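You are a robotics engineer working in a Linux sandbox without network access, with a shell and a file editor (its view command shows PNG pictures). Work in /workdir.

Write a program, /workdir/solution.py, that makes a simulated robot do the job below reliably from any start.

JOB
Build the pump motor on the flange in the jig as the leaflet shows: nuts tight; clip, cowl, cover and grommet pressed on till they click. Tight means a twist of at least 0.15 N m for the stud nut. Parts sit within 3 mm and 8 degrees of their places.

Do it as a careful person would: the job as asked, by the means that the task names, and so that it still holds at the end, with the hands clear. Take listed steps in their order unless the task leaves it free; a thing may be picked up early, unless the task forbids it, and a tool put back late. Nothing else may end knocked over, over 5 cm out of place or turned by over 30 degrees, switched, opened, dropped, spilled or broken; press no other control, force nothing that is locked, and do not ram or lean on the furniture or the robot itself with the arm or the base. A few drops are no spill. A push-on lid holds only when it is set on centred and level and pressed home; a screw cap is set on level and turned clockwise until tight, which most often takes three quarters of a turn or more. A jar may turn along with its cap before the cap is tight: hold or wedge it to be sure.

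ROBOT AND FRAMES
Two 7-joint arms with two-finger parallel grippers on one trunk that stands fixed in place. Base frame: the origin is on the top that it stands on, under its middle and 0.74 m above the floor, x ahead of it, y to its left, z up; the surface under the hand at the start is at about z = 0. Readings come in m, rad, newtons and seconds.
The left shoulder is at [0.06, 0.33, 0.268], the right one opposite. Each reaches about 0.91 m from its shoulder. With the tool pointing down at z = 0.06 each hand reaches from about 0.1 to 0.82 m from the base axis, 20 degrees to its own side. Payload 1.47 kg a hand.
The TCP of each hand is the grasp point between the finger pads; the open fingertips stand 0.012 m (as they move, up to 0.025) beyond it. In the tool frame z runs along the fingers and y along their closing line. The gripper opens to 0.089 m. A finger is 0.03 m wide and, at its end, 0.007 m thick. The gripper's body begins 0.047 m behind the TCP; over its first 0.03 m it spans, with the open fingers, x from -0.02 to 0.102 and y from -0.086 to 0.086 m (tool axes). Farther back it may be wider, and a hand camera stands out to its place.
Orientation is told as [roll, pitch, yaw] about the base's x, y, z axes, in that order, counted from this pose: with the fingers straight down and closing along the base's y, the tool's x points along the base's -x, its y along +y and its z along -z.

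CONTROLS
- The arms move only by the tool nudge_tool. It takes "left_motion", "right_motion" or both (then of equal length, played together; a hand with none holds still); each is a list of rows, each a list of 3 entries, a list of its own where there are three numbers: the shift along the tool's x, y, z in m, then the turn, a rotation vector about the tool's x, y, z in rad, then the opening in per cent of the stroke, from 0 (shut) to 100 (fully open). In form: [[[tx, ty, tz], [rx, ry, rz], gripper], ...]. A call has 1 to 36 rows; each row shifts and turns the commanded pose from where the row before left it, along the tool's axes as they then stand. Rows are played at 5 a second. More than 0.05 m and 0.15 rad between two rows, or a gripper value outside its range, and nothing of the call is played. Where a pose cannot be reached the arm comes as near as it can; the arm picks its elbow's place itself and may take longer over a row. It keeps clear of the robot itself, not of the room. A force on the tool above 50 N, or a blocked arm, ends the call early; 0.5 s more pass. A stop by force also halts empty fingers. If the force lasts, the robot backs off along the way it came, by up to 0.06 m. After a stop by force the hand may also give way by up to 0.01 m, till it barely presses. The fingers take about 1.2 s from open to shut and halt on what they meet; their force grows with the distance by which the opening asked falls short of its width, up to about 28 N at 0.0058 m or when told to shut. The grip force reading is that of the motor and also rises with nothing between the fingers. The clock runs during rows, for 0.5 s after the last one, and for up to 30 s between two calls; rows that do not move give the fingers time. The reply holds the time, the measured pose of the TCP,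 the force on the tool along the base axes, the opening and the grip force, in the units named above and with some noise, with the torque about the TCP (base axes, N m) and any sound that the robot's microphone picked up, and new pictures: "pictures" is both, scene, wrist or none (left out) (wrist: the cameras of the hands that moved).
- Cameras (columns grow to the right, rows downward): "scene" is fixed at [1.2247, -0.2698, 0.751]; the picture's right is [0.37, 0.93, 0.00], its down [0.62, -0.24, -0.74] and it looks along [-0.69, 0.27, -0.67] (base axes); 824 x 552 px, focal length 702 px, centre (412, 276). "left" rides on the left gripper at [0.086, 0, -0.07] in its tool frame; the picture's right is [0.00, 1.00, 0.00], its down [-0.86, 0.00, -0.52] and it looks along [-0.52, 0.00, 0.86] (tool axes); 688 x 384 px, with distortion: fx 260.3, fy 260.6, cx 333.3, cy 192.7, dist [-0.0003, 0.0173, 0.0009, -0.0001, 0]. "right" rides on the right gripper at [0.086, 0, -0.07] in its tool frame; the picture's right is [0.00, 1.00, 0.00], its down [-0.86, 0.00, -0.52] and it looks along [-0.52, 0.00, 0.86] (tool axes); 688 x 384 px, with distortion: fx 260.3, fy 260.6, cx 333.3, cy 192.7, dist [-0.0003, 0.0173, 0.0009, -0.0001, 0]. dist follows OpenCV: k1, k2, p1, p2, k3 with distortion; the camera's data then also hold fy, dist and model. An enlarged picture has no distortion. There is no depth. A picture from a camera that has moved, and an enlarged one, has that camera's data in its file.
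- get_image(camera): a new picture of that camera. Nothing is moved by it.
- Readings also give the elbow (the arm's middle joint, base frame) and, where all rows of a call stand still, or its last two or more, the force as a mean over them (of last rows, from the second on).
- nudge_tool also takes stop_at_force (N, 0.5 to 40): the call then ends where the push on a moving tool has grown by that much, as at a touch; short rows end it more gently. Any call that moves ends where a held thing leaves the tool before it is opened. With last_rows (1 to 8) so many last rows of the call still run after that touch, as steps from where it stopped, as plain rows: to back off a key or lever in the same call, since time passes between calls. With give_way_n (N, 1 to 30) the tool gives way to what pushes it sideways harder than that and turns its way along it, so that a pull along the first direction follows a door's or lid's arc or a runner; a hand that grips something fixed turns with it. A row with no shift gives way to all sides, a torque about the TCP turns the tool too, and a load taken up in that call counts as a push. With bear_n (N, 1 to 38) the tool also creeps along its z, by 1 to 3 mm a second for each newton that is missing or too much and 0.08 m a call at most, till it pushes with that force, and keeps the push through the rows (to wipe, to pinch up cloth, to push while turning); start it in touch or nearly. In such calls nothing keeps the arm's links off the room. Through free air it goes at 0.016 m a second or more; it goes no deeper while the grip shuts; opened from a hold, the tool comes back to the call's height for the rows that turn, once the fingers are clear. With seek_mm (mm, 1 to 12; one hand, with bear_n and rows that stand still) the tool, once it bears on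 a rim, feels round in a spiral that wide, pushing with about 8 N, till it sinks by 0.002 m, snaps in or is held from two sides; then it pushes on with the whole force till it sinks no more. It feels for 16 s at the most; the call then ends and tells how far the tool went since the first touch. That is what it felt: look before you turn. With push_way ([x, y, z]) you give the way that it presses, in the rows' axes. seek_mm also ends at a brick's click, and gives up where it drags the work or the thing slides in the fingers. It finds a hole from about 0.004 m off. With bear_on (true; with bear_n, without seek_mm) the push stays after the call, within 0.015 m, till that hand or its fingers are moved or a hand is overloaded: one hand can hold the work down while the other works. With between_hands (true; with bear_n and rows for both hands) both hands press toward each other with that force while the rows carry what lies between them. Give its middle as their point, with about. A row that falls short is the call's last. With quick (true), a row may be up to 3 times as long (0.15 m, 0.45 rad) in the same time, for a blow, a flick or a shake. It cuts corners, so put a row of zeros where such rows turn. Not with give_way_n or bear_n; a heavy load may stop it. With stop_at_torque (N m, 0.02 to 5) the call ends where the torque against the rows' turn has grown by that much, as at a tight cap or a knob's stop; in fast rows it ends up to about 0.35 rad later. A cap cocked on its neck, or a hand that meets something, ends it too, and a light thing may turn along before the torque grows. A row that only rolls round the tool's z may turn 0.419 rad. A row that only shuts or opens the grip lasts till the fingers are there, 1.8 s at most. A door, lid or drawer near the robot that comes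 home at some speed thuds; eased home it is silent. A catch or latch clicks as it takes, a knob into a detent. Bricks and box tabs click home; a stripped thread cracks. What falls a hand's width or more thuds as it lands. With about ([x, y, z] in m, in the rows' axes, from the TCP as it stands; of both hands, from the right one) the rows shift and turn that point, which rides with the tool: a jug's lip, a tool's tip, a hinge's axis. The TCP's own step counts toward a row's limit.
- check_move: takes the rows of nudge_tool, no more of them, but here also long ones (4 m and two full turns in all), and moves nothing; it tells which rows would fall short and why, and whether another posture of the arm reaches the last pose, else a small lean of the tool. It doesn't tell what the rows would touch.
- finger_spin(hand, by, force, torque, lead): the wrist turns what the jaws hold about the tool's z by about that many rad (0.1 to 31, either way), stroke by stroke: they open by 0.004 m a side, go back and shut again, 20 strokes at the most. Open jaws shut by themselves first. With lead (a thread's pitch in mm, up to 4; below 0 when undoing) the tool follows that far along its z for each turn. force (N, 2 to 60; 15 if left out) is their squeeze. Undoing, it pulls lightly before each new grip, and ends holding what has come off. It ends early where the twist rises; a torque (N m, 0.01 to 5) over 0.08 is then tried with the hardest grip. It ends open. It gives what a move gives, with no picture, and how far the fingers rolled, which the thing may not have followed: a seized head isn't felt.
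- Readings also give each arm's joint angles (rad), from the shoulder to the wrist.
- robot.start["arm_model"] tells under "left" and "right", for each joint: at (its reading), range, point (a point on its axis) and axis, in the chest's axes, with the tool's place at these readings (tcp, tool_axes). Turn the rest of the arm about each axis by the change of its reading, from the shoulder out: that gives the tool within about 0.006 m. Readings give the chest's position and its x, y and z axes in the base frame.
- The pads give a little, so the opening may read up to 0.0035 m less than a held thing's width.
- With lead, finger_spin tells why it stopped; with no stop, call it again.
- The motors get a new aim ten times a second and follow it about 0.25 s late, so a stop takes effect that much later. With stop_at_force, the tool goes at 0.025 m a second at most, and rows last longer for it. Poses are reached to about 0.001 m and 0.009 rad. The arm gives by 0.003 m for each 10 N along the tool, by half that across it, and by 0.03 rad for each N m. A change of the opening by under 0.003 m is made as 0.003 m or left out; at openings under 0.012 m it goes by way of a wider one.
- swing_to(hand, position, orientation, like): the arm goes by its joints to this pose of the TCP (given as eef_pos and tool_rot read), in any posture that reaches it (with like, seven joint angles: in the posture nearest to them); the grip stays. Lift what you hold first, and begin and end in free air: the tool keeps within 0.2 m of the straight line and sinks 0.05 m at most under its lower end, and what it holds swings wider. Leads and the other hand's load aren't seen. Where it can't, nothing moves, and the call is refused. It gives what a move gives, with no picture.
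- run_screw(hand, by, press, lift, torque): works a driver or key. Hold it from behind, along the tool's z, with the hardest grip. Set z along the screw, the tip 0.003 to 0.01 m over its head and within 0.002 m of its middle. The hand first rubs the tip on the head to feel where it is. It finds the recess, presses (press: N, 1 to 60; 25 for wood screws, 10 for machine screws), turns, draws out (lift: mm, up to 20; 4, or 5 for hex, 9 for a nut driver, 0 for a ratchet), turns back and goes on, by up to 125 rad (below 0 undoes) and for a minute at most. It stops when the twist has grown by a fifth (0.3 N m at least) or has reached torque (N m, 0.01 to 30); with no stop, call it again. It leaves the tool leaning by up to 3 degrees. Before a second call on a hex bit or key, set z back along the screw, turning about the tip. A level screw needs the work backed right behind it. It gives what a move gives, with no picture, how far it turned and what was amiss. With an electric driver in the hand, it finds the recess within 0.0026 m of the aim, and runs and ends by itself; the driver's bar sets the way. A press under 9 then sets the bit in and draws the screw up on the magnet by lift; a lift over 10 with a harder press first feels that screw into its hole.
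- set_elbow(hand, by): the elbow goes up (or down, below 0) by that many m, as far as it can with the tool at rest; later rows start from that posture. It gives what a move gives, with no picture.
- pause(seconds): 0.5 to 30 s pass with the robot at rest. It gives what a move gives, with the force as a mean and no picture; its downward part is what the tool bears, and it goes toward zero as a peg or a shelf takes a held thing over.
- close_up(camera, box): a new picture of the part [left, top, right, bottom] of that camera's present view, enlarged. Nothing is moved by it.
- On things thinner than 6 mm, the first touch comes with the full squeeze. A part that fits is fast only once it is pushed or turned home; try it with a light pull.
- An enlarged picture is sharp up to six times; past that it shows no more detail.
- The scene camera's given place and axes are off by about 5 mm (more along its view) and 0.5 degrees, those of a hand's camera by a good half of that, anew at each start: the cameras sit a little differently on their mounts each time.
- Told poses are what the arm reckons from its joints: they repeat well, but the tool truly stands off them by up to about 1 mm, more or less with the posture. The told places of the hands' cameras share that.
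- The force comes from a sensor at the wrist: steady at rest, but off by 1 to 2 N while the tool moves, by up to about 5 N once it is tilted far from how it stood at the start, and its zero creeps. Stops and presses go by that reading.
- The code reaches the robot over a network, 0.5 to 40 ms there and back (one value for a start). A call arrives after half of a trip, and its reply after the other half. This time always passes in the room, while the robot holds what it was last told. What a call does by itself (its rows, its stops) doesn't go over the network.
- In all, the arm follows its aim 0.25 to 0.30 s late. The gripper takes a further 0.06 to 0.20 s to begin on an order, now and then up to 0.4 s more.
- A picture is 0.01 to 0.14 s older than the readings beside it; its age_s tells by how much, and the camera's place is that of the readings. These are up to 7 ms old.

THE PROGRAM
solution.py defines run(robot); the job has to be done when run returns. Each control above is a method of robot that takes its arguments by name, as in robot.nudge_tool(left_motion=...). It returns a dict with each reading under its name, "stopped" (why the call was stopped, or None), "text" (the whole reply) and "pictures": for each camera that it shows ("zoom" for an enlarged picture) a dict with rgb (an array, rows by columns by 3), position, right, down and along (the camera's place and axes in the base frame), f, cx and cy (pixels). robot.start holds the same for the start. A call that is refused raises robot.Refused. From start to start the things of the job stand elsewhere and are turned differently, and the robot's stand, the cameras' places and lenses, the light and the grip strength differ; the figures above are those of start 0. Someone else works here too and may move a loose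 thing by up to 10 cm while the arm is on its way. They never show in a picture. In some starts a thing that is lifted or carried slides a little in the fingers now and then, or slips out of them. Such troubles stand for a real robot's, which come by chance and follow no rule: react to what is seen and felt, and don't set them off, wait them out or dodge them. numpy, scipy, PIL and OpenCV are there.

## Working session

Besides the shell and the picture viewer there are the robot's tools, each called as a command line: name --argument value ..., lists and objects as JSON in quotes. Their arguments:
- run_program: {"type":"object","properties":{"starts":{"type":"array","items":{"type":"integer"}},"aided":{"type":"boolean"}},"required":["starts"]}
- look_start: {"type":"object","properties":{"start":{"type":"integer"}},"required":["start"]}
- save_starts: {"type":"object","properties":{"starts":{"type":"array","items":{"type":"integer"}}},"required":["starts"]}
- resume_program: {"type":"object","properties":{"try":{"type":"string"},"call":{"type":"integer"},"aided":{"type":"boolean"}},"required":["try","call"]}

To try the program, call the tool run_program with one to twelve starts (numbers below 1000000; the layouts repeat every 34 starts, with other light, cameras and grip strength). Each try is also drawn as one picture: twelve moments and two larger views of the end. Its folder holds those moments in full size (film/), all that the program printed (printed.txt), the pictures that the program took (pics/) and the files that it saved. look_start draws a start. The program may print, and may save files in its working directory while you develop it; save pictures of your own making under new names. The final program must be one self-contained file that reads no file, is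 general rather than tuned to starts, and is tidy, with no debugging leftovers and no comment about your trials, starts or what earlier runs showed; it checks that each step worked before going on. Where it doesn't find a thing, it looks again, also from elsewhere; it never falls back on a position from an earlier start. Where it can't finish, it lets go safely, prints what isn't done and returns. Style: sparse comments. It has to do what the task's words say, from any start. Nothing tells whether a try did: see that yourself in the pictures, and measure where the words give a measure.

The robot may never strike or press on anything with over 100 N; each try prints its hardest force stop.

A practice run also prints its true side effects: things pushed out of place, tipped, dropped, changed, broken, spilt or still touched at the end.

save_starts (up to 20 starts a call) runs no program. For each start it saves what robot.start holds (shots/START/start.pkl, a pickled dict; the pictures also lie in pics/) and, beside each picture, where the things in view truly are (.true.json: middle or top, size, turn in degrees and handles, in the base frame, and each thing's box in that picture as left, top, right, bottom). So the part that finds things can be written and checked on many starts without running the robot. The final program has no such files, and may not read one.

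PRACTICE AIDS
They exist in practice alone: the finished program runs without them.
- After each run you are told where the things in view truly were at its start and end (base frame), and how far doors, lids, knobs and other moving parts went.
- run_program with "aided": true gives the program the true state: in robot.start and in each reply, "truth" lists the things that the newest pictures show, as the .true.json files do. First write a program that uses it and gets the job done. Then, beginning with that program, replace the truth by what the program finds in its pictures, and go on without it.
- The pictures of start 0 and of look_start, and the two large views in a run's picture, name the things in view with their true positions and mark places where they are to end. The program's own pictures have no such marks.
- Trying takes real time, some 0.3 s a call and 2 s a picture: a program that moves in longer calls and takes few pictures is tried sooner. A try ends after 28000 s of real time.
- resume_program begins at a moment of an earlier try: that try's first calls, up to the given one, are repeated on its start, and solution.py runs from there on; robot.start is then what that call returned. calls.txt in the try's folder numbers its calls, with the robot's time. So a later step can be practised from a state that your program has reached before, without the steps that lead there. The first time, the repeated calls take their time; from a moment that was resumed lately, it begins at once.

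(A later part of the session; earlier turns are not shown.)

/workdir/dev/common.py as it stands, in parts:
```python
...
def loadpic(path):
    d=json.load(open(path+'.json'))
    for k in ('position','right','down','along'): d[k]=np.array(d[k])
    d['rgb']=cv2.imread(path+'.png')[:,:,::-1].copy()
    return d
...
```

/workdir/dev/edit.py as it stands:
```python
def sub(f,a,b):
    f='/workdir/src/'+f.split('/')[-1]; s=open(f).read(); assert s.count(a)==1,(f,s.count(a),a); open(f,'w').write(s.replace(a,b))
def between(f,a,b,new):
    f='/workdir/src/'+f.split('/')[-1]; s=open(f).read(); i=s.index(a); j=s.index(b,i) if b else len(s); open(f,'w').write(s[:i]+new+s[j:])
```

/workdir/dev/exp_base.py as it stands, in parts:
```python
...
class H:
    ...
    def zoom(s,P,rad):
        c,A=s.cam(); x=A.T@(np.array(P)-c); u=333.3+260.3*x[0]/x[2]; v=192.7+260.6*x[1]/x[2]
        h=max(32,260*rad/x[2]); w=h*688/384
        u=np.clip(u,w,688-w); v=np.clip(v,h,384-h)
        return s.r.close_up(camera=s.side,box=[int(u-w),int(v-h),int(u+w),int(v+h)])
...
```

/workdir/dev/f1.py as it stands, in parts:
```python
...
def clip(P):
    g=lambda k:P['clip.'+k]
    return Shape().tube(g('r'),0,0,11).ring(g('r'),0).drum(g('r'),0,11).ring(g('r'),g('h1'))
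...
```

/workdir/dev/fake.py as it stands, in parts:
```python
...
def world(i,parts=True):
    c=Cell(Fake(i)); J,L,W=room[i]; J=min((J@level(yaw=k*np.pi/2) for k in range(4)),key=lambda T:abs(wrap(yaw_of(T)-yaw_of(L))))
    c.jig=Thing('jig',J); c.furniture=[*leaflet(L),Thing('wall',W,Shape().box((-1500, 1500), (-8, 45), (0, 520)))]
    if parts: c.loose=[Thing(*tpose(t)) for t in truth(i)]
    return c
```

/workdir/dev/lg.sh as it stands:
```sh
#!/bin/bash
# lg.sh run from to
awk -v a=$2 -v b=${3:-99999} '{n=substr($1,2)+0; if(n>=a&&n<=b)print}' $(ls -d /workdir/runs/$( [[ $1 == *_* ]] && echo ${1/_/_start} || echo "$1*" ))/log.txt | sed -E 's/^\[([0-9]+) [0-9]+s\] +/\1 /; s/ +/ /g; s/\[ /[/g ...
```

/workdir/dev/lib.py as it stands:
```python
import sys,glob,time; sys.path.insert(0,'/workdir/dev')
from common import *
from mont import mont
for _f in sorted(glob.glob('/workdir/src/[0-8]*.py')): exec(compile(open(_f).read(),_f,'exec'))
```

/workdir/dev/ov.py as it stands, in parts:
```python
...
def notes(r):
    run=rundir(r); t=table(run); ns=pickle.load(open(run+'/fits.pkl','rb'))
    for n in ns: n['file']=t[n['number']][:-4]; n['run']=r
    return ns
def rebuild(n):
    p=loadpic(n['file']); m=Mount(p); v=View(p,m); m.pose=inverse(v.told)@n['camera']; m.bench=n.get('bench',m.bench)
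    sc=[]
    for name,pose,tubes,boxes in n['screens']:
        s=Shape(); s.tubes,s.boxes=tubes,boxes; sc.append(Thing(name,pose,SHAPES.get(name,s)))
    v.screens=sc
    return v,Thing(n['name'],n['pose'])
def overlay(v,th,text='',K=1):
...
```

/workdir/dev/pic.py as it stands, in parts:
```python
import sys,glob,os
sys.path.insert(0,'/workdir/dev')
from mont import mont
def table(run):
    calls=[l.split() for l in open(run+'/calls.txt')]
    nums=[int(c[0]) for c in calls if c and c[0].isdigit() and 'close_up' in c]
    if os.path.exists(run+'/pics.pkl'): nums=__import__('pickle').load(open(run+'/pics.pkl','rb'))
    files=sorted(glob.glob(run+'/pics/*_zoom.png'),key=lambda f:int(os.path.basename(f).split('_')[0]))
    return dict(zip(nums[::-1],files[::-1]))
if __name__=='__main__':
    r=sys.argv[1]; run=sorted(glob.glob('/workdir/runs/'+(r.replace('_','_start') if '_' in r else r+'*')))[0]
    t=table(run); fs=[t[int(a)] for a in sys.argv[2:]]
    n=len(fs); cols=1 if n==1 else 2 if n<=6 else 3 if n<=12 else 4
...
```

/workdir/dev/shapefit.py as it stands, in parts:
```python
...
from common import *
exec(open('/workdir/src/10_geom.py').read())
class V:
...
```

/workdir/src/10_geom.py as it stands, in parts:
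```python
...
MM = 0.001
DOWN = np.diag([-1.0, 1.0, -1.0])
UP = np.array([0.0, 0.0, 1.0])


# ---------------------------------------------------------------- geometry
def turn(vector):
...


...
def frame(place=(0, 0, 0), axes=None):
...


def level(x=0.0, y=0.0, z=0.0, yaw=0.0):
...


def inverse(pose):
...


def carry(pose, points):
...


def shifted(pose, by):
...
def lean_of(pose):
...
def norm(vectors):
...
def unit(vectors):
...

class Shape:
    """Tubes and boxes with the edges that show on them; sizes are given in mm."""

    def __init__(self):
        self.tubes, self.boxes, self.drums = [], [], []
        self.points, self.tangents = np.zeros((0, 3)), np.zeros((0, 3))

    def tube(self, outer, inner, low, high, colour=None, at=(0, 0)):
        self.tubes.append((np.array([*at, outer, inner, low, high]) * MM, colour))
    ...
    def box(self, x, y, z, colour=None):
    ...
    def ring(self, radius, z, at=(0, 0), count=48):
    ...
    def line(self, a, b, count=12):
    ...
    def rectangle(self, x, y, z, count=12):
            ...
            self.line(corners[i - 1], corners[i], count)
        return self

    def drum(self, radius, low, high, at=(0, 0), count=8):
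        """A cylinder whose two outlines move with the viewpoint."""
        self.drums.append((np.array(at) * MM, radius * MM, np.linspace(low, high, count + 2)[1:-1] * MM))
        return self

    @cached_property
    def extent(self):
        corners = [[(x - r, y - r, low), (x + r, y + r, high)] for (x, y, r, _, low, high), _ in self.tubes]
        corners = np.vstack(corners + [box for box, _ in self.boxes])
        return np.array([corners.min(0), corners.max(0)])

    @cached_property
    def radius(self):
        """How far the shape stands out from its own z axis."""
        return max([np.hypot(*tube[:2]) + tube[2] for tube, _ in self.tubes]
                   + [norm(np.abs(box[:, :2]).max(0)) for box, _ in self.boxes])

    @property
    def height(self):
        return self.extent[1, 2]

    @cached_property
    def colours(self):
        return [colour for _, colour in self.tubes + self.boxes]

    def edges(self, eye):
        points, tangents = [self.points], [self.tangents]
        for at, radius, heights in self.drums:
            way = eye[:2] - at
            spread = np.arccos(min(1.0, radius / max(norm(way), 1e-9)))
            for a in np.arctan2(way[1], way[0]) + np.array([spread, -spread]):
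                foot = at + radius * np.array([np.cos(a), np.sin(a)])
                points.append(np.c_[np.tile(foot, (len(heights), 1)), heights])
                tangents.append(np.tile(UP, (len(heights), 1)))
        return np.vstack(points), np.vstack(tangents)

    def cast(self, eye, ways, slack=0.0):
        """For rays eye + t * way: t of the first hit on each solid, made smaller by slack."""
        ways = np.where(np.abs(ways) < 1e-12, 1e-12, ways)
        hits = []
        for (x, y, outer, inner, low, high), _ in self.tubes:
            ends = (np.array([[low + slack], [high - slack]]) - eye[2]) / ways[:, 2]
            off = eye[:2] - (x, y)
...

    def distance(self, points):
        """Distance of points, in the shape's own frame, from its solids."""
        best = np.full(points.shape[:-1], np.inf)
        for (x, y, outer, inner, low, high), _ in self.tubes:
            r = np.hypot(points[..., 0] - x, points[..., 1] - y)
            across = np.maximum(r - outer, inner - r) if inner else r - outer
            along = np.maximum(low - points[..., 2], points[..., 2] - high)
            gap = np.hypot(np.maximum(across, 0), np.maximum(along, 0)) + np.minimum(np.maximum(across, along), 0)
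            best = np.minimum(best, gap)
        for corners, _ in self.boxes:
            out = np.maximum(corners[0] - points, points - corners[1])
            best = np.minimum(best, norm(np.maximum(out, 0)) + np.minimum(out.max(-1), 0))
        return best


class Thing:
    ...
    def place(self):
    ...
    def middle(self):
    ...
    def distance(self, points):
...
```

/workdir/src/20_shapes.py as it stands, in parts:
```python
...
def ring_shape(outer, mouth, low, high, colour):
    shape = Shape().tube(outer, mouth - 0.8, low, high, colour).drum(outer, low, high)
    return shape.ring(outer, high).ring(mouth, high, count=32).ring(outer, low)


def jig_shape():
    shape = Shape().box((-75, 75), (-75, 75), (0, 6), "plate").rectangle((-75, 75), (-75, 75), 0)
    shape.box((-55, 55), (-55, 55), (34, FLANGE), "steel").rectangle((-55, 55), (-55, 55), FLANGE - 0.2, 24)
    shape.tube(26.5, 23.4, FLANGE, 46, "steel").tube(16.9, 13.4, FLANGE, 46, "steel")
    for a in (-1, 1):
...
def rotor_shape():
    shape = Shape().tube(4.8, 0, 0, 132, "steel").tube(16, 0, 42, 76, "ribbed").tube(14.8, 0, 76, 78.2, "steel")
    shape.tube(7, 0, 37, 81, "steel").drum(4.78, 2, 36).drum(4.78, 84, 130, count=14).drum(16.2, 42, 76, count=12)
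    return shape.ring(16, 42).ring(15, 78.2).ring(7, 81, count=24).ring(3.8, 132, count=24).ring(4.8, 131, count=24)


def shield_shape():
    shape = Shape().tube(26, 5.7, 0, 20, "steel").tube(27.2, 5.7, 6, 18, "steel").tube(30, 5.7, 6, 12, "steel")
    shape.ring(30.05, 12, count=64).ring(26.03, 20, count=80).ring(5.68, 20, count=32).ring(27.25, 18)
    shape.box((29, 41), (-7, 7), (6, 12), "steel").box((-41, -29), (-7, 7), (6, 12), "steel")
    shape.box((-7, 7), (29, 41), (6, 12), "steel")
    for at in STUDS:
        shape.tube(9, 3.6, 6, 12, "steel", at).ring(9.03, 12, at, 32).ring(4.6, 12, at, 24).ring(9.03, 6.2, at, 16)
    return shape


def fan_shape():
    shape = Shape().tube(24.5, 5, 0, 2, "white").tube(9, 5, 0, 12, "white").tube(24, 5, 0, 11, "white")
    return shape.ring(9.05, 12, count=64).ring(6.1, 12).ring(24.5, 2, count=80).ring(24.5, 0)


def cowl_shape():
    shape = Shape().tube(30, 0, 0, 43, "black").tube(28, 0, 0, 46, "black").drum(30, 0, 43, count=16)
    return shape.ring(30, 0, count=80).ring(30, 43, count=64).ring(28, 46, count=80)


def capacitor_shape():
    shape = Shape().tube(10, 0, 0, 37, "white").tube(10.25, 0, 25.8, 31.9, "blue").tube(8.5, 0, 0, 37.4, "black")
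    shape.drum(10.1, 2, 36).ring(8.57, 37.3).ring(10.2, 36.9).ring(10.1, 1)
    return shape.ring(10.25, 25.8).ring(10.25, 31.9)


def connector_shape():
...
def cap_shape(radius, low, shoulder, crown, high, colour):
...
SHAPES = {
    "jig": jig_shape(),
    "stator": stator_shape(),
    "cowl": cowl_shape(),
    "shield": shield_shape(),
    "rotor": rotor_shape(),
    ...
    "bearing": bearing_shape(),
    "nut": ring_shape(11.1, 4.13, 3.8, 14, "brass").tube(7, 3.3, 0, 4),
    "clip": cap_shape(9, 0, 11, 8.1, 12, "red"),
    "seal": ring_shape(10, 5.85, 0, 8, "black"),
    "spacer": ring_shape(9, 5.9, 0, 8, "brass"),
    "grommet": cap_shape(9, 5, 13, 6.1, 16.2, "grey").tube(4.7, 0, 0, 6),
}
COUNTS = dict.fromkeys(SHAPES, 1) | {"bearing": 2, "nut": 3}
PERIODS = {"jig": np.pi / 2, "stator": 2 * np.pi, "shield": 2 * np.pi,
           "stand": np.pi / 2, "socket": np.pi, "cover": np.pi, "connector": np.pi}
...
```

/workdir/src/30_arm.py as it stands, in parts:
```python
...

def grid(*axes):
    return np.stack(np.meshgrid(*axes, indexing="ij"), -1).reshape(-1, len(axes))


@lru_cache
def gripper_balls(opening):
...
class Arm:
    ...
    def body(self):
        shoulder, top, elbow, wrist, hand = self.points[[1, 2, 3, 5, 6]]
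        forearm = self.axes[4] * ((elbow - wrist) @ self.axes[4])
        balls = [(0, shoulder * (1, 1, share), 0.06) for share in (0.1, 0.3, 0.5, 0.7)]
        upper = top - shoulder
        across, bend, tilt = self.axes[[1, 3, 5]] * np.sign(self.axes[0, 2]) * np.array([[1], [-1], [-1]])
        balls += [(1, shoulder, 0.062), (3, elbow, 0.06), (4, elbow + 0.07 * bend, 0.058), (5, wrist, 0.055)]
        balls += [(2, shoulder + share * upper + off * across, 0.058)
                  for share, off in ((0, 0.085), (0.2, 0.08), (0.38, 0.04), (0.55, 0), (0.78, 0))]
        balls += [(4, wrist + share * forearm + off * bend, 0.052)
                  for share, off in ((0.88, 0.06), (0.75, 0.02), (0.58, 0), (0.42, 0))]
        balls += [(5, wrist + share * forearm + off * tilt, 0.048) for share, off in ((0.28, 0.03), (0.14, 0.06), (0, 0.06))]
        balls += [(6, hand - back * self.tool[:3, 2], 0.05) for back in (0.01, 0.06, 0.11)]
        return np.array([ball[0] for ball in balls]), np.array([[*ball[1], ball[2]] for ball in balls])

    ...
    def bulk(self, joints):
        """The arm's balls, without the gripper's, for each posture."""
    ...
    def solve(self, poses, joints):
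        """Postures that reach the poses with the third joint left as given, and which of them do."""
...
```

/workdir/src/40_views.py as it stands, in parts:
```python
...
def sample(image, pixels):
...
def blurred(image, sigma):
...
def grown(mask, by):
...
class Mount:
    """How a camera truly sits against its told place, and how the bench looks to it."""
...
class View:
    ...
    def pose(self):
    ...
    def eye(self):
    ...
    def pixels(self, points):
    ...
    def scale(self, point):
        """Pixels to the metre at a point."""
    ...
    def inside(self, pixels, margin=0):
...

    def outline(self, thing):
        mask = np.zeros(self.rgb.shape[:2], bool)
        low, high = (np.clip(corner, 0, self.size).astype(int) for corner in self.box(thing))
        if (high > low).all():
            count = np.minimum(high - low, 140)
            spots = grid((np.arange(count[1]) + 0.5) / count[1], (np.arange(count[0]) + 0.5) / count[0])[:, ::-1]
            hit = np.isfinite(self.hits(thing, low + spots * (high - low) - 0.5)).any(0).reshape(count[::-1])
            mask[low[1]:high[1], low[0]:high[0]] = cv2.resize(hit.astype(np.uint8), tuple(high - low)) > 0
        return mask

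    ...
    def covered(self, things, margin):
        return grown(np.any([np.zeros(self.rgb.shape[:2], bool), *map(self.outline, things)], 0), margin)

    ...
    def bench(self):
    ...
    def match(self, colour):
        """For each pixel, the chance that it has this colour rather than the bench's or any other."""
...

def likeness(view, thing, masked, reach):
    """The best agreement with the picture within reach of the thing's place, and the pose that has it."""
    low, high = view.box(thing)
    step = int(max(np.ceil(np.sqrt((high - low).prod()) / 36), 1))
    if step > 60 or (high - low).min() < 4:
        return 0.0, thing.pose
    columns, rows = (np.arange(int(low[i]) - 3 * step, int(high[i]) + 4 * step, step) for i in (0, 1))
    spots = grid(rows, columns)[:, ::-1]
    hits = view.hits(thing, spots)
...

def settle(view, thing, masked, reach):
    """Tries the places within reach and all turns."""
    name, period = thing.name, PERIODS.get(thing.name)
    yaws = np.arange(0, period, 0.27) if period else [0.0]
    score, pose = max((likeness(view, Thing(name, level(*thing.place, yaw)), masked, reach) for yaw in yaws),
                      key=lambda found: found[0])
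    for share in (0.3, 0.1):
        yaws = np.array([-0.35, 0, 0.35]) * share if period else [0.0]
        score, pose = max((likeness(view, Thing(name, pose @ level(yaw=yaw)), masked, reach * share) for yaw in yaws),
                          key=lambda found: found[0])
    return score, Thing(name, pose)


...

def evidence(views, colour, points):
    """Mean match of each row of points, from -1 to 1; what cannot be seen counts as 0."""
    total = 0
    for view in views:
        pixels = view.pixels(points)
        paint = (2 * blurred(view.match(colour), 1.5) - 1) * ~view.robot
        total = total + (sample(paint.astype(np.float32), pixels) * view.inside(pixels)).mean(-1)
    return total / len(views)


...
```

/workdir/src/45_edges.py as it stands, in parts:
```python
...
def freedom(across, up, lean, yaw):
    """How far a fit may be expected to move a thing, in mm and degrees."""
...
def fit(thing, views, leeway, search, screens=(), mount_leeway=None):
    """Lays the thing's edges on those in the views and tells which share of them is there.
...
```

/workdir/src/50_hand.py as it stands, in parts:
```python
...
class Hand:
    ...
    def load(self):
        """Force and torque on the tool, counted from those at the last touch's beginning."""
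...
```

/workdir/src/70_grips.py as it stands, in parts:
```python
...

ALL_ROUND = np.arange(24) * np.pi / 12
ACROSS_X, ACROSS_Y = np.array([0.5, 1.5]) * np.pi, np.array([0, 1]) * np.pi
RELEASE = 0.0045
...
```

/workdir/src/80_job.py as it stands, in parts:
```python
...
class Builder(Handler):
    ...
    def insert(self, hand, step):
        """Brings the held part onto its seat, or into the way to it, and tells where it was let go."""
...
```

```bash
cd /workdir/dev; cat > g4.py <<'E'
from fake import *
c=world(3)
fs=sorted(glob.glob('/workdir/runs/027_start3/pics/*zoom.png'),key=lambda f:int(os.path.basename(f).split('_')[0]))[-2:]
out=[]
for f,sh in zip(fs,pickle.load(open('/workdir/runs/027_start3/shots.pkl','rb'))):
    p=loadpic(f[:-4]); m=Mount(p); v=View(p,m); m.pose=inverse(v.told)@sh[1]
    K=1
    im=cv2.resize(np.ascontiguousarray((255*(v.rgb[:,:,::-1]/255.)**.7).astype(np.uint8)),None,fx=K,fy=K,interpolation=cv2.INTER_CUBIC)
    W=c.furniture[2].pose
    for z in (0,0.25,0.5):
        pts=carry(W,grid(np.linspace(-1,1,81),(0,),(z,))); ok=(pts-v.eye)@v.pose[:3,2]>0.05
        for q in v.pixels(pts[ok]): cv2.circle(im,tuple(int(K*x) for x in q),2,(0,0,255),-1)
    for b in sh[2]:
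        if (b[:3]-v.eye)@v.pose[:3,2]>0.1 and b[3]>0.04: cv2.circle(im,tuple(int(K*x) for x in v.pixels(b[:3])),int(K*b[3]*v.scale(b[:3])),(255,0,0),1)
    out.append(im)
cv2.imwrite('/workdir/pics/m.png',np.hstack(out))
h=c.hands[1]
for q in ([2.229,-0.668,-0.677,1.319,-0.829,2.065,1.862],[2.36,-0.572,-0.024,2.005,-0.319,2.445,2.709],[2.532,-0.572,-0.789,1.571,-0.403,2.012,1.463]):
    b=h.arm.bulk(np.array(q))[0]
    print([(int(k),round(float(c.furniture[2].distance(x[None,:3])[0]-x[3]),3),round(float(x[2]),2)) for k,x in zip(h.arm.links,b) if k in(2,3,4)])
E
python3 g4.py
```

```text
[(3, 0.015, 0.52), (4, 0.021, 0.5), (2, 0.066, 0.27), (2, 0.04, 0.31), (2, 0.038, 0.36), (2, 0.037, 0.39), (2, 0.003, 0.45), (4, 0.026, 0.58), (4, 0.079, 0.62), (4, 0.141, 0.67), (4, 0.194, 0.7)]
[(3, 0.036, 0.54), (4, 0.085, 0.54), (2, 0.058, 0.27), (2, 0.039, 0.32), (2, 0.046, 0.36), (2, 0.054, 0.4), (2, 0.028, 0.46), (4, 0.137, 0.62), (4, 0.145, 0.63), (4, 0.173, 0.64), (4, 0.212, 0.65)]
[(3, 0.071, 0.53), (4, 0.087, 0.51), (2, 0.048, 0.27), (2, 0.034, 0.32), (2, 0.049, 0.36), (2, 0.065, 0.4), (2, 0.044, 0.46), (4, 0.12, 0.59), (4, 0.164, 0.62), (4, 0.221, 0.65), (4, 0.276, 0.68)]
```

View /workdir/pics/m.png

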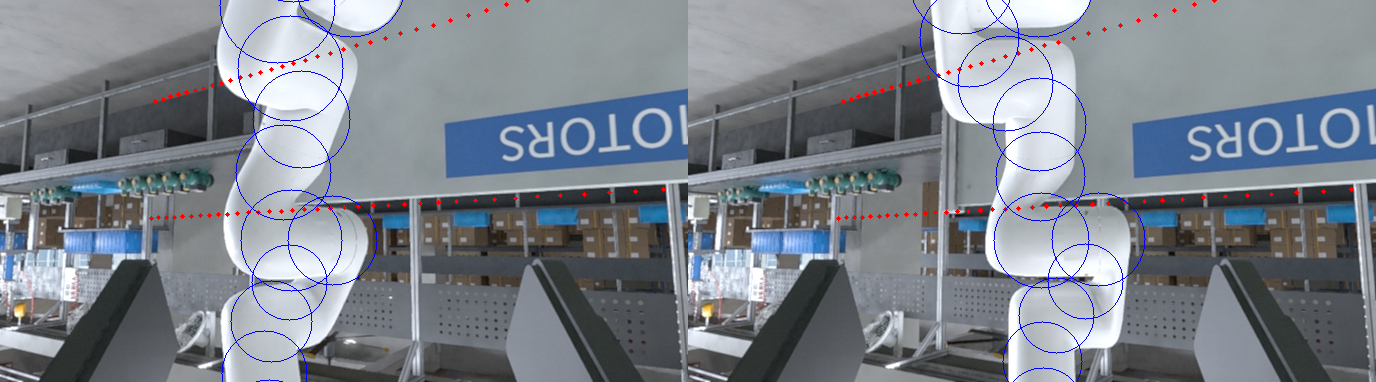

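```bash
cd /workdir; cp -r src dev/src_v2; cat > /tmp/e1.py <<'E'
import sys; sys.path.insert(0,'/workdir/dev')
from edit import *
# arm
sub('30_arm.py','''(0.55, 0), (0.78, 0))]
''','''(0.55, 0))]
        balls += [(3, place - off * bend, 0.06) for place, off in ((shoulder + 0.78 * upper, 0), (shoulder + 0.8 * upper, 0.032), (elbow, 0.025))]
''')
# geometry
sub('10_geom.py','''    @cached_property
    def extent(self):
        corners = [[(x - r, y - r, low), (x + r, y + r, high)] for (x, y, r, _, low, high), _ in self.tubes]
        corners = np.vstack(corners + [box for box, _ in self.boxes])
        return np.array([corners.min(0), corners.max(0)])

    @cached_property
    def radius(self):
        """How far the shape stands out from its own z axis."""
        return max([np.hypot(*tube[:2]) + tube[2] for tube, _ in self.tubes]
                   + [norm(np.abs(box[:, :2]).max(0)) for box, _ in self.boxes])
''','''    @cached_property
    def hull(self):
        """Points on the rims and corners of all solids."""
        rims = [np.c_[x + r * np.cos(ALL_ROUND), y + r * np.sin(ALL_ROUND), np.full(24, z)]
                for (x, y, r, _, low, high), _ in self.tubes for z in (low, high)]
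        return np.vstack(rims + [grid(*box.T) for box, _ in self.boxes])

    @cached_property
    def extent(self):
        return np.array([self.hull.min(0), self.hull.max(0)])

    @cached_property
    def radius(self):
        """How far the shape stands out from its own z axis."""
        return norm(self.hull[:, :2]).max()

    @cached_property
    def size(self):
        """The radius of a ball round the middle that holds the shape."""
        return norm(self.hull - self.extent.mean(0)).max()
''')
between('10_geom.py','''    @property
    def top(self):''','''    def distance(self, points):
        return self.shape''','''    @property
    def top(self):
        return carry(self.pose, self.shape.hull)[:, 2].max()

    @property
    def bottom(self):
        return carry(self.pose, self.shape.hull)[:, 2].min()

    @property
    def size(self):
        return self.shape.size

    @property
    def stands(self):
        """Whether it stands upright on the bench."""
        return lean_of(self.pose) < 0.02 and abs(self.place[2]) < 0.004

''')
sub('10_geom.py','''UP = np.array([0.0, 0.0, 1.0])
''','''UP = np.array([0.0, 0.0, 1.0])
ALL_ROUND = np.arange(24) * np.pi / 12
''')
sub('70_grips.py','''ALL_ROUND = np.arange(24) * np.pi / 12
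''','')
sub('30_arm.py','''def grid(*axes):
    return np.stack(np.meshgrid(*axes, indexing="ij"), -1).reshape(-1, len(axes))


''','')
sub('10_geom.py','''class Shape:''','''def grid(*axes):
    return np.stack(np.meshgrid(*axes, indexing="ij"), -1).reshape(-1, len(axes))


class Shape:''')
# undersides
sub('20_shapes.py','''    return shape.ring(outer, high).ring(mouth, high, count=32).ring(outer, low)
''','''    return shape.ring(outer, high).ring(mouth, high, count=32).ring(outer, low)


def nut_shape():
    shape = ring_shape(11.1, 4.13, 3.8, 14, "brass").tube(7, 3.3, 0, 4, "brass")
    return shape.ring(7.06, 0, count=32).ring(4.2, 0, count=24)
''')
sub('20_shapes.py','''    "nut": ring_shape(11.1, 4.13, 3.8, 14, "brass").tube(7, 3.3, 0, 4),
    "clip": cap_shape(9, 0, 11, 8.1, 12, "red"),''','''    "nut": nut_shape(),
    "clip": cap_shape(9, 0, 11, 8.1, 12, "red").ring(5.95, 0, count=32),''')
sub('20_shapes.py','''.tube(4.7, 0, 0, 6),''','''.tube(4.6, 0, 0, 6, "grey").ring(3.8, 0, count=24).drum(4.6, 1, 5, count=4),''')
sub('20_shapes.py','''shape.drum(10.1, 2, 36).ring(8.57, 37.3).ring(10.2, 36.9).ring(10.1, 1)''','''shape.drum(10.1, 2, 36).ring(8.57, 37.3).ring(10.2, 36.9).ring(10.1, 1.2)''')
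sub('20_shapes.py','''.ring(24.5, 2, count=80).ring(24.5, 0)''','''.ring(24.5, 2, count=80).ring(24.5, 0, count=80).ring(6, 0)''')
sub('20_shapes.py','''    shape = Shape().tube(26, 5.7, 0, 20, "steel").tube(27.2, 5.7, 6, 18, "steel").tube(30, 5.7, 6, 12, "steel")
''','''    shape = Shape().tube(26, 5.7, 6, 20, "steel").tube(27.2, 5.7, 6, 18, "steel").tube(30, 5.7, 6, 12, "steel")
    shape.tube(17, 13.4, 0, 6, "steel").ring(17, 0).ring(14.5, 0).tube(25.6, 23.5, 3, 6, "steel").ring(25.6, 3).ring(23.5, 3)
''')
sub('20_shapes.py','''.ring(9.03, 6.2, at, 16)''','''.ring(9.03, 6.2, at, 16)
        shape.ring(4.76, 6, at, 24)''')
sub('20_shapes.py','''    return shape.ring(30, 0, count=80).ring(30, 43, count=64)''','''    return shape.ring(30, 0, count=80).ring(30, 43, count=64)''')
sub('20_shapes.py','''    return shape.ring(16, 42).ring(15, 78.2)''','''    shape.ring(7, 37, count=24).ring(4.8, 1, count=24)
    return shape.ring(16, 42).ring(15, 78.2)''')
sub('20_shapes.py','''PERIODS = {''','''EITHER_WAY_UP = ("bearing", "spacer", "seal")
HOLDERS = ("stand", "socket")
PERIODS = {''')
# views
between('40_views.py','''    def outline(self, thing):''','''    @cached_property
    def arms''','''    def render(self, things):
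        """The depth and the colour that the things would show at every second pixel."""
        columns, rows = (np.arange(0.5, length, 2) for length in self.size)
        spots = grid(rows, columns)[:, ::-1]
        depth, colours = np.full(len(spots), np.inf), np.full(len(spots), "", object)
        for thing in things:
            low, high = self.box(thing)
            near = np.nonzero(((spots >= low) & (spots <= high)).all(1))[0]
            if len(near):
                hits = self.hits(thing, spots[near])
                front = hits.min(0) < depth[near]
                depth[near[front]] = hits.min(0)[front]
                colours[near[front]] = np.array(thing.shape.colours, object)[hits.argmin(0)[front]]
        return depth.reshape(len(rows), -1), colours.reshape(len(rows), -1)

    def enlarged(self, image):
        return cv2.resize(image.astype(np.float32), tuple(self.size), interpolation=cv2.INTER_NEAREST)

''')
sub('40_views.py','''        return grown(np.any([np.zeros(self.rgb.shape[:2], bool), *map(self.outline, things)], 0), margin)''','''        return grown(self.enlarged(np.isfinite(self.render(things)[0])), margin)''')
between('40_views.py','''def likeness(''','''def settle(''','''class Setting:
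    """A view with what is known to stand in front of a thing, and how well each pixel would do for its surroundings."""

    def __init__(self, view, masked, depth=np.inf, ground=None):
        self.view, self.masked, self.depth = view, masked, np.where(masked, 0, depth)
        self.ground = view.match("bench") if ground is None else ground


def likeness(setting, thing, reach):
    """The best agreement with the picture within reach of the thing's place, and the pose that has it."""
    view = setting.view
    low, high = view.box(thing)
    step = int(max(np.ceil(np.sqrt((high - low).prod()) / 36), 1))
    if step > 60 or (high - low).min() < 4:
        return 0.0, thing.pose
    columns, rows = (np.arange(int(low[i]) - 3 * step, int(high[i]) + 4 * step, step) for i in (0, 1))
    spots = grid(rows, columns)[:, ::-1]
    hits = view.hits(thing, spots)
    body = np.isfinite(hits).any(0)
    halo = (grown(body.reshape(len(rows), -1), 3) & ~grown(body.reshape(len(rows), -1), 1)).ravel()
    colours = np.array(thing.shape.colours, object)[hits.argmin(0)]
    depth = np.where(body, hits.min(0), hits.min()) - 0.002
    span = reach * view.scale(thing.middle)
    stride = int(max(span // 4, 1))
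    shifts = grid(*[np.arange(-int(span / stride + 0.5), int(span / stride + 0.5) + 1) * stride] * 2)

    def total(image, chosen):
        pixels = spots[chosen] + shifts[:, None]
        x, y = np.clip(pixels, 0, view.size - 1).transpose(2, 0, 1)
        shown = view.inside(pixels) & (setting.depth[y, x] > depth[chosen])
        return (image[y, x] * shown).sum(1), shown.sum(1)

    sums = [total(view.match(colour), body & (colours == colour)) for colour in set(colours[body]) - {None}]
    if not sums:
        return 0.0, thing.pose
    agree, shown = np.sum(sums, 0)
    ground, around = total(setting.ground, halo)
    hidden = (body & (colours != None)).sum() - shown
    scores = agree / (shown + 0.3 * hidden + 1e-6) * (0.3 + 0.7 * ground / (around + 0.15 * (halo.sum() - around) + 1e-6))
    best = scores.argmax()
    moved = view.point(view.pixels(thing.middle) + shifts[best], thing.middle[2]) - thing.middle
    return scores[best], shifted(thing.pose, moved)


''')
between('40_views.py','''def settle(''','''def evidence(''','''def settle(setting, thing, reach):
    """Tries an upright thing at the places within reach and in all turns."""
    name, period = thing.name, PERIODS.get(thing.name)
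    yaws = np.arange(0, period, 0.27) if period else [0.0]
    score, pose = max((likeness(setting, Thing(name, level(*thing.place, yaw)), reach) for yaw in yaws), key=first)
    for share in (0.3, 0.1):
        yaws = np.array([-0.35, 0, 0.35]) * share if period else [0.0]
        score, pose = max((likeness(setting, Thing(name, pose @ level(yaw=yaw)), reach * share) for yaw in yaws), key=first)
    return score, Thing(name, pose)


# What stands out in a thing of several colours: these colours, at this height, over this radius.
LOOKS = {name: (shape.colours[:1], shape.height / 2, shape.radius) for name, shape in SHAPES.items()} | {
    "jig": (["plate", "steel", "beige"], 0.02, 0.075),
    "stator": (["teal", "black"], 0.04, 0.04),
    "shield": (["steel"], 0.014, 0.03),
    "rotor": (["ribbed", "steel"], 0.06, 0.018),
    "stand": (["beige"], 0.01, 0.024),
    "socket": (["beige"], 0.002, 0.018),
    "cover": (["black"], 0.012, 0.022),
    "capacitor": (["white", "blue", "black"], 0.02, 0.012),
    "connector": (["green"], 0.018, 0.011),
    "bearing": (["orange"], 0.008, 0.012),
}


def paint_of(view, name):
    return np.max([view.match(colour) for colour in LOOKS[name][0]], 0)


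def patches(view, name, masked, area, count):
    """Points in the area (x, y, radius) where a patch of the thing's colours stands out."""
    _, height, width = LOOKS[name]
    cell = max(width / 4, 0.002)
    steps = np.arange(-area[2] - 3 * width, area[2] + 3 * width, cell)
    points = grid(area[0] + steps, area[1] + steps, (height,)).reshape(len(steps), len(steps), 3)
    pixels = view.pixels(points)
    paint = sample(paint_of(view, name) * ~masked, pixels) * view.inside(pixels)
    paint = blurred(paint, 0.55 * width / cell) - blurred(paint, 1.5 * width / cell)
    near = np.ones((2 * int(width / cell) + 1,) * 2, np.uint8)
    peaks = (paint >= cv2.dilate(paint, near)) & (paint > 0.07) & (norm(points[..., :2] - area[:2]) < area[2])
    return points[peaks][np.argsort(-paint[peaks])[:count]]


def spot(setting, name, area, count=5):
    """Likely upright things of this kind in the area, with their scores."""
    reach = {"stator": 0.035, "jig": 0.03, "rotor": 0.016}.get(name, 0.01)
    points = patches(setting.view, name, setting.masked, area, count)
    return [settle(setting, Thing(name, level(*point[:2])), reach) for point in points]


''')
sub('10_geom.py','''class Shape:''','''def first(items):
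    return items[0]


class Shape:''')
open('/workdir/src/47_lying.py','w').write('''# ---------------------------------------------------------------- finding a part however it lies

ALIKE = [{"steel", "white", "grey", "ribbed", "beige", None}, {"black", "plate", "ribbed", "teal", "copper"}, {"brass", "orange"}]


def setting_for(view, name, things):
    """The setting of a part that may lie on or among the things, and where these look like it."""
    depth, colours = view.render(things)
    own = set(LOOKS[name][0])
    alike = own.union(*(group for group in ALIKE if own & group))
    same = grown(view.enlarged(np.any([colours == colour for colour in alike], 0)), 2)
    return Setting(view, view.robot, view.enlarged(depth), np.maximum(1 - paint_of(view, name), 0.7 * same)), same


@lru_cache
def stances(name, step):
    """Turns of a part, about so many radians apart, that differ to the eye."""
    period, found = PERIODS.get(name), []
    leans = np.linspace(0, np.pi, 2 * round(np.pi / 2 / step) + 1)
    for lean in leans[leans < 1.6] if name in EITHER_WAY_UP else leans:
        for way in np.linspace(0, 2 * np.pi, max(round(2 * np.pi * np.sin(lean) / step), 1), endpoint=False):
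            rolls = np.linspace(0, period, round(period / step), endpoint=False) if period else [0]
            found += [turn((0, 0, way)) @ turn((0, lean, 0)) @ turn((0, 0, roll)) for roll in rolls]
    return found


def centred(name, middle, axes):
    return Thing(name, frame(middle - axes @ SHAPES[name].extent.mean(0), axes))


def landing(view, point, name, things):
    """Where on the line of sight through the point a part would meet the bench or a thing."""
    half = np.ptp(SHAPES[name].extent, axis=0).min() / 2
    points = view.point(view.pixels(point), np.arange(min(0.18, view.eye[2] - 0.05), half, -0.002)[:, None])
    met = np.min([thing.distance(points) for thing in things], 0) < 0.5 * half
    return points[met.argmax() if met.any() else -1]


def agreement(settings, thing, reach):
    """Moves the thing to where its best places in the views cross, and tells how well it agrees with them."""
    scores, poses = zip(*(likeness(setting, thing, reach) for setting in settings))
    square, total = 0.002 * np.eye(3), np.zeros(3)
    for setting, score, pose in zip(settings, scores, poses):
        moved = pose[:3, 3] - thing.place
        way = unit(thing.middle + moved - setting.view.eye)
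        across = score * (np.eye(3) - np.outer(way, way))
        square, total = square + across, total + across @ moved
    return np.mean(scores), Thing(thing.name, shifted(thing.pose, np.linalg.solve(square, total)))


def glimpse(settings, name, point, reach):
    """The part's rough pose near the point, by its colours, and the score."""
    return max((agreement(settings, centred(name, point, axes), reach) for axes in stances(name, 0.8)), key=first)


def identify(views, name, point, things, hints=()):
    """The pose in which a part near the point, or at one of the hinted poses, agrees best with the views, and the score."""
    settings = [setting_for(view, name, things)[0] for view in views]
    size = SHAPES[name].size
    for reach in (0.012 + 0.4 * size, 0.004 + 0.2 * size):
        point = glimpse(settings, name, point, reach)[1].middle
    found = [agreement(settings, centred(name, point, axes), 0.002 + 0.15 * size) for axes in stances(name, 0.4)]
    trials = [thing for _, thing in sorted(found, key=first, reverse=True)[:8]]
    trials += [centred(name, thing.middle, thing.pose[:3, :3] @ DOWN) for thing in trials[:4]]
    trials += [max((item for item in found if item[1].pose[2, 2] * side > 0.99), key=first, default=found[0])[1] for side in (1, -1)]
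    trials += sorted((Thing(name, pose) for pose in hints), key=lambda thing: -agreement(settings, thing, 0)[0])[:6]
    scored = []
    for trial in trials:
        for lean, search in ((10, 0.002), (4, 0)):
            support = fit(trial, views, freedom(2, 2, lean, lean), search, things)
        scored.append((support * agreement(settings, trial, 0)[0] * (trial.bottom > -0.003), trial))
    return max(scored, key=first)
''')
E
python3 /tmp/e1.py; cd dev; cat > h1.py <<'E'
from fake import *
from pic import table
from ov import overlay
c=world(3)
t=table('/workdir/runs/024_start3'); shots=pickle.load(open('/workdir/runs/024_start3/shots.pkl','rb'))
print([(s['kind'],s.get('thing',{}).get('name')) for s in shots][:60]); print(len(shots))
E
python3 h1.py; grep -h -A3 -E "  held (stator|rotor|shield|cowl|fan|cover) " ../runs/023_start3/log.txt | grep -o "held [a-z]*\|F \[[^]]*\]" | tr '\n' ' ' | cut -c1-1500
```

```text
[('wide', None), ('wide', None), ('wide', None), ('wide', None), ('wide', None), ('wide', None), ('wide', None), ('wide', None)]
8
held stator F [ 0.2  0.3 -6.5] F [ 0.  -0.2 -6.5] held stator F [ 0.7 -0.2 -6.5] F [ 0.5  0.4 -6.5] held stator F [ 0.3  0.2 -6.5] F [ 0.4  0.  -2.4] held rotor F [ 0.2  0.  -3.2] F [ 0.4  0.4 -3.2] held rotor F [ 0.2  0.5 -3.2] F [ 0.4  0.4 -2.7] held rotor F [-0.2  0.6 -3.2] F [ 0.8  0.3 -3.1] F [-0.1  0.1  0.5] held shield F [ 0.2  0.3 -1. ] F [ 0.7  0.2 -0.5] held shield F [ 0.3  0.2 -1.4] F [ 0.1  0.4 -0.7] held shield F [ 0.1  0.1 -0.5] F [0.1 0.5 0.8] F [-0.2  1.5  5.8] held fan F [0.6 0.8 0.4] F [ 0.6  0.7 -0.1] held fan F [ 0.3  0.9 -0.1] F [0.2 0.9 0. ] held fan F [0.5 1.  0.4] F [0.6 1.1 0.2] held cowl F [ 0.6  1.  -0.1] F [0.4 1.1 0.2] held cowl F [0.9 1.5 0. ] F [0.4 1.1 0.2] held cowl F [ 0.5  0.9 -0.1] F [ 0.7  0.7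 -0.1] held cowl F [0.4 0.7 0.1] F [0.8 0.8 0. ] held cowl F [ 0.5  0.7 -0.1] F [0.7 1.1 0.8] F [1.4 1.2 6.5] held cover F [ 0.   0.8 -0.4] F [0.2 0.9 0.1] held cover F [0.1 0.9 0. ] F [0.2 0.9 0.1] held cover F [0.3 1.  0. ] F [0.1 1.  1.1] F [0.8 0.7 6.6] 
```

```bash
cd /workdir; grep -n "STATE" runs/023_start3/log.txt | tr '\n' ' ' | sed -E 's/\[[0-9]+ [0-9]+s\]//g' | cut -c1-700; echo; n=$(grep "insert connector" runs/023_start3/log.txt | head -1 | sed -E 's/^\[([0-9]+).*/\1/'); W=200 dev/lg.sh 023_3 $((n-12)) $((n+42)) | sed -E 's/err \[[^]]*\] a \[[^]]*\]//' | grep -v "^[0-9]* [lr] t.*F \[[^]]* -\?[0-2]\.[0-9]*\] w"
```

```text
99: STATE 0 call 85 155: STATE 1 call 135 196: STATE 2 call 172 237: STATE 3 call 208 281: STATE 4 call 248 323: STATE 5 call 286 394: STATE 6 call 351 438: STATE 7 call 392 495: STATE 8 call 446 562: STATE 9 call 507 617: STATE 10 call 558 662: STATE 11 call 600 716: STATE 12 call 649 797: STATE 13 call 723 913: STATE 14 call 827 961: STATE 15 call 871 1015: STATE 16 call 920 

727 confirm connector [0.46 0.44] [656.8 -103.03 0.22] moved [-0.71 0.51 0.16]
729 confirm connector [0.4 0.42] [657.19 -103.05 0.38] moved [0.39 -0.02 0.16]
733 held connector 0.49 [-0.45 -0.15 -0.] [-0. 0. 0.35] slide 0.59 swing 0.0
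736 held connector 0.62 [-1.76 -0.04 2.56] [-0.21 1.42 -0.17] slide 3.46 swing 1.43
737 insert connector release 67.0 camera -90.06 merit 3.86
742 jig 0.8 [-0.01 0.18 -0.04] 0.03
743 held connector 0.65 [-0.17 0.03 0.44] [-0.36 0.04 0.06] slide 3.88 swing 1.57
746 r t 1205.1 p [388. 9.5 137.1]  F [0.9 0.3 6.8] w 14.0/28N T [-0.07 0.04 -0.02]
747 r t 1205.9 p [388.1 9.3 137.1]  F [0.1 0.6 11.7] w 14.0/28N T [-0.03 0.12 -0.01]
748 r t 1206.7 p [388.1 9.3 137.1]  F [-0.5 0.2 13.6] w 14.0/27N T [-0.05 0.15 0.]
749 lowered [12.55 -55.13 87.78]
751 held connector 0.64 [-0.34 0.33 0.23] [-0.06 -0.1 -0.06] slide 4.26 swing 1.5
751 TROUBLE the connector has shifted in the fingers
752 set down connector [350. 125. 46.92]
760 take connector right tilt 0.0 14 11.79 0.04
763 confirm connector [0.42 0.42] [350.29 123.57 0.08] moved [-0.28 1.73 0.08]
765 confirm connector [0.4 0.4] [350.36 123.79 0.17] moved [0.07 0.22 0.09]
769 held connector 0.72 [0.24 -0.66 -0.] [0. -0. 0.17] slide 0.54 swing 0.06
772 held connector 0.84 [-0.26 -0.31 0.03] [0.88 -1.12 -0.02] slide 0.59 swing 1.38
773 insert connector release 69.0 camera -89.89 merit 3.18
776 jig 0.81 [-0.08 0.12 -0.08] -0.04
777 held connector 0.91 [-0.47 -0.41 -0.17] [0.65 -0.72 -0.09] slide 0.64 swing 2.35
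```

```bash
cd /workdir; W=150 dev/lg.sh 023_3 778 826 | sed -E 's/err \[[^]]*\] a \[[^]]*\]//' | grep -E "lowered|held|F \[[^]]* (1[0-9]|[2-9][0-9])\.[0-9]*\] w|SEATED|pressed|mate" | cut -c1-150; python3 dev/ov.py 023_3 736 742 743 777
```

```text
781 r t 1240.1 p [388.3 4.5 137.1]  F [-0.6 0.4 12.4] w 14.0/28N T [-0.22 0.05 -0.02]
782 r t 1240.9 p [388.3 4.5 137.1]  F [-0.5 0.4 12.4] w 14.0/28N T [-0.22 0.04 -0.02]
783 lowered [12.14 -53.87 90.4]
785 held connector 0.78 [0.18 -0.05 -0.21] [0.41 -0.12 0.16] slide 0.68 swing 2.72
789 r t 1246.3 p [387.2 4.6 137.2]  F [-1. 0.7 12.7] w 14.0/28N T [-0.27 0.02 -0.03]
790 r t 1247.1 p [387. 4.6 137.2]  F [1.3 0.8 11.9] w 14.0/28N T [-0.27 -0.09 -0.02]
791 lowered [12.36 -55.5 90.54]
793 held connector 0.79 [-0.1 -0.13 0.27] [0.05 0.05 -0.04] slide 0.68 swing 2.72
797 r t 1252.6 p [386.4 5.6 137.1]  F [-0.4 -0.2 12.1] w 14.0/28N T [-0.02 0.15 -0.01]
798 r t 1253.4 p [386.7 5.6 137.1]  F [1.3 1.4 11.3] w 14.0/28N T [0.05 0.08 -0.04]
799 lowered [13.04 -55.75 90.35]
801 held connector 0.71 [-0.22 -0.12 -0.23] [0.27 -0.04 0.07] slide 0.68 swing 2.95
811 lowered [13.48 -53.94 69.97]
822 r t 1276.3 p [388.1 5.7 123.3]  F [-0.8 0.7 10.4] w 0.0/22N T [-0.17 0.09 -0.05]
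822 pressed connector [61.68 61.58] force 10.0 clicks 0
826 SEATED connector 0.38 [12.46 -54.87 64.39] 62
```

View /workdir/pics/m.png

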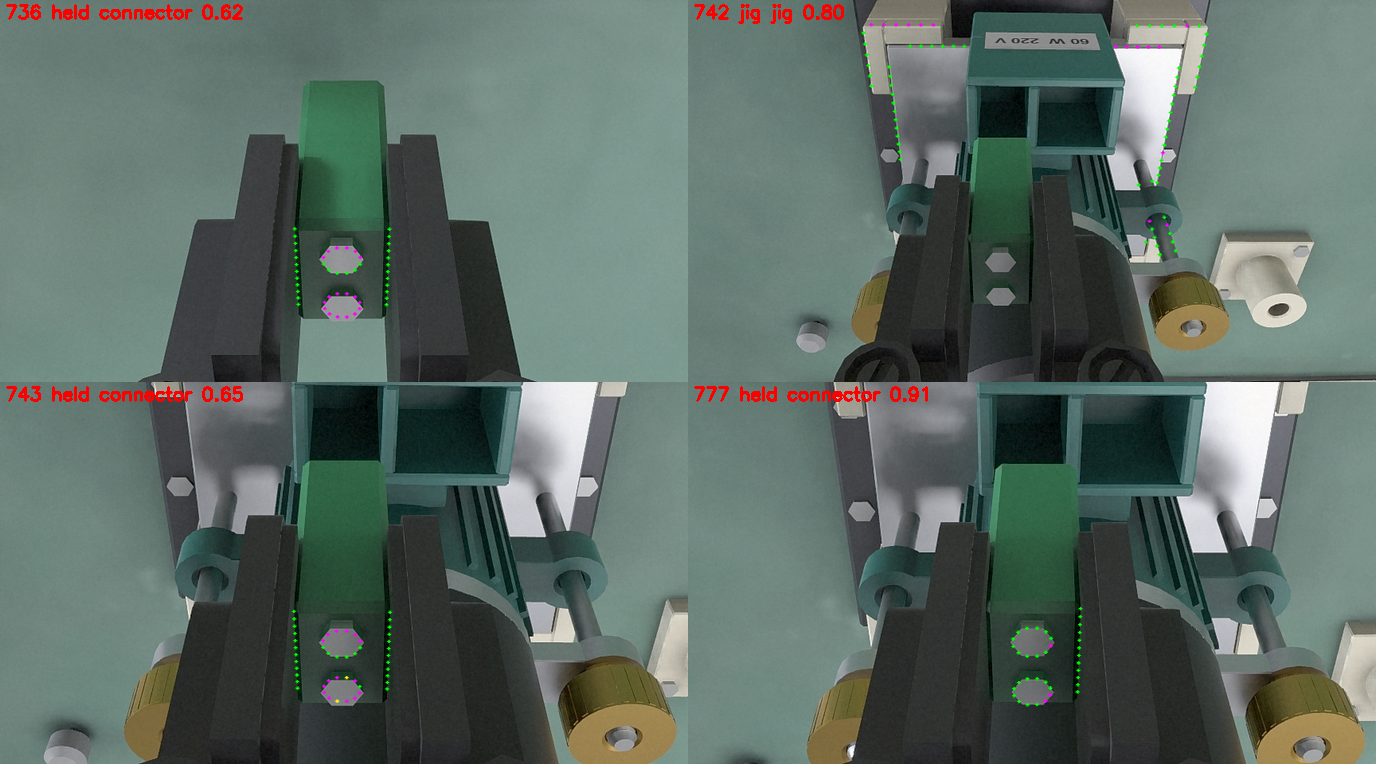

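```bash
cd /workdir; cat > /tmp/e2.py <<'E'
import sys; sys.path.insert(0,'/workdir/dev')
from edit import *
between('20_shapes.py','def connector_shape','def cover_shape','''def connector_shape():
    shape = Shape().box((-6.6, 6.6), (-9.6, 9.6), (0.4, 34.6), "green")
    shape.rectangle((-7, 7), (-10, 10), 1, 10).rectangle((-7, 7), (-10, 10), 34, 10).rectangle((-6, 6), (-9, 9), 35, 6)
    for a in (-1, 1):
        shape.tube(2.7, 0, 35, 37.6, "steel", (0, a * 4.8)).ring(2.7, 37.6, (0, a * 4.8), 12)
        for x, y in ((7, 9), (6, 10), (7, -9), (6, -10)):
            shape.line((a * x, y, 1), (a * x, y, 34), 8)
    return shape


''')
E
python3 /tmp/e2.py; cd dev; cat > h2.py <<'E'
from ov import *
ns=notes('023_3'); out=[]
for n in ns:
    if n['name']=='connector' and n['number'] in (729,736,777,765):
        v,th=rebuild(n)
        s=[fit(th,[v],freedom(1,1,1.2,1) if n['tag']=='held' else freedom(2,.2,.01,3),0.003) for _ in range(2)]
        print(n['number'],n['tag'],s,(th.place-n['pose'][:3,3])/MM, carry(inverse(n['tool'][0]),th.place)/MM)
        im=overlay(v,th,str(n['number']),2); c=(v.pixels(th.middle)*2).astype(int); x=int(np.clip(c[0]-230,0,im.shape[1]-460)); out.append(im[30:730,x:x+460])
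cv2.imwrite('/workdir/pics/m.png',np.hstack(out))
E
python3 h2.py
```

```text
729 confirm [np.float64(0.4754230838024592), np.float64(0.4956670301307506)] [ 0.0469 -0.2682  0.1205] [-0.886  -0.0732 70.6993]
736 held [np.float64(0.49593832293283635), np.float64(0.5137251981254183)] [-0.1894  0.1966  0.0142] [-1.8775  0.1131 49.0656]
765 confirm [np.float64(0.45368796554228596), np.float64(0.4537620864924591)] [-0.176   0.2699  0.0144] [ 0.5348  0.1778 70.6156]
777 held [np.float64(0.3684964988059608), np.float64(0.36103827989218146)] [0.1084 0.2913 0.2637] [-0.2563 -1.1008 46.6266]
```

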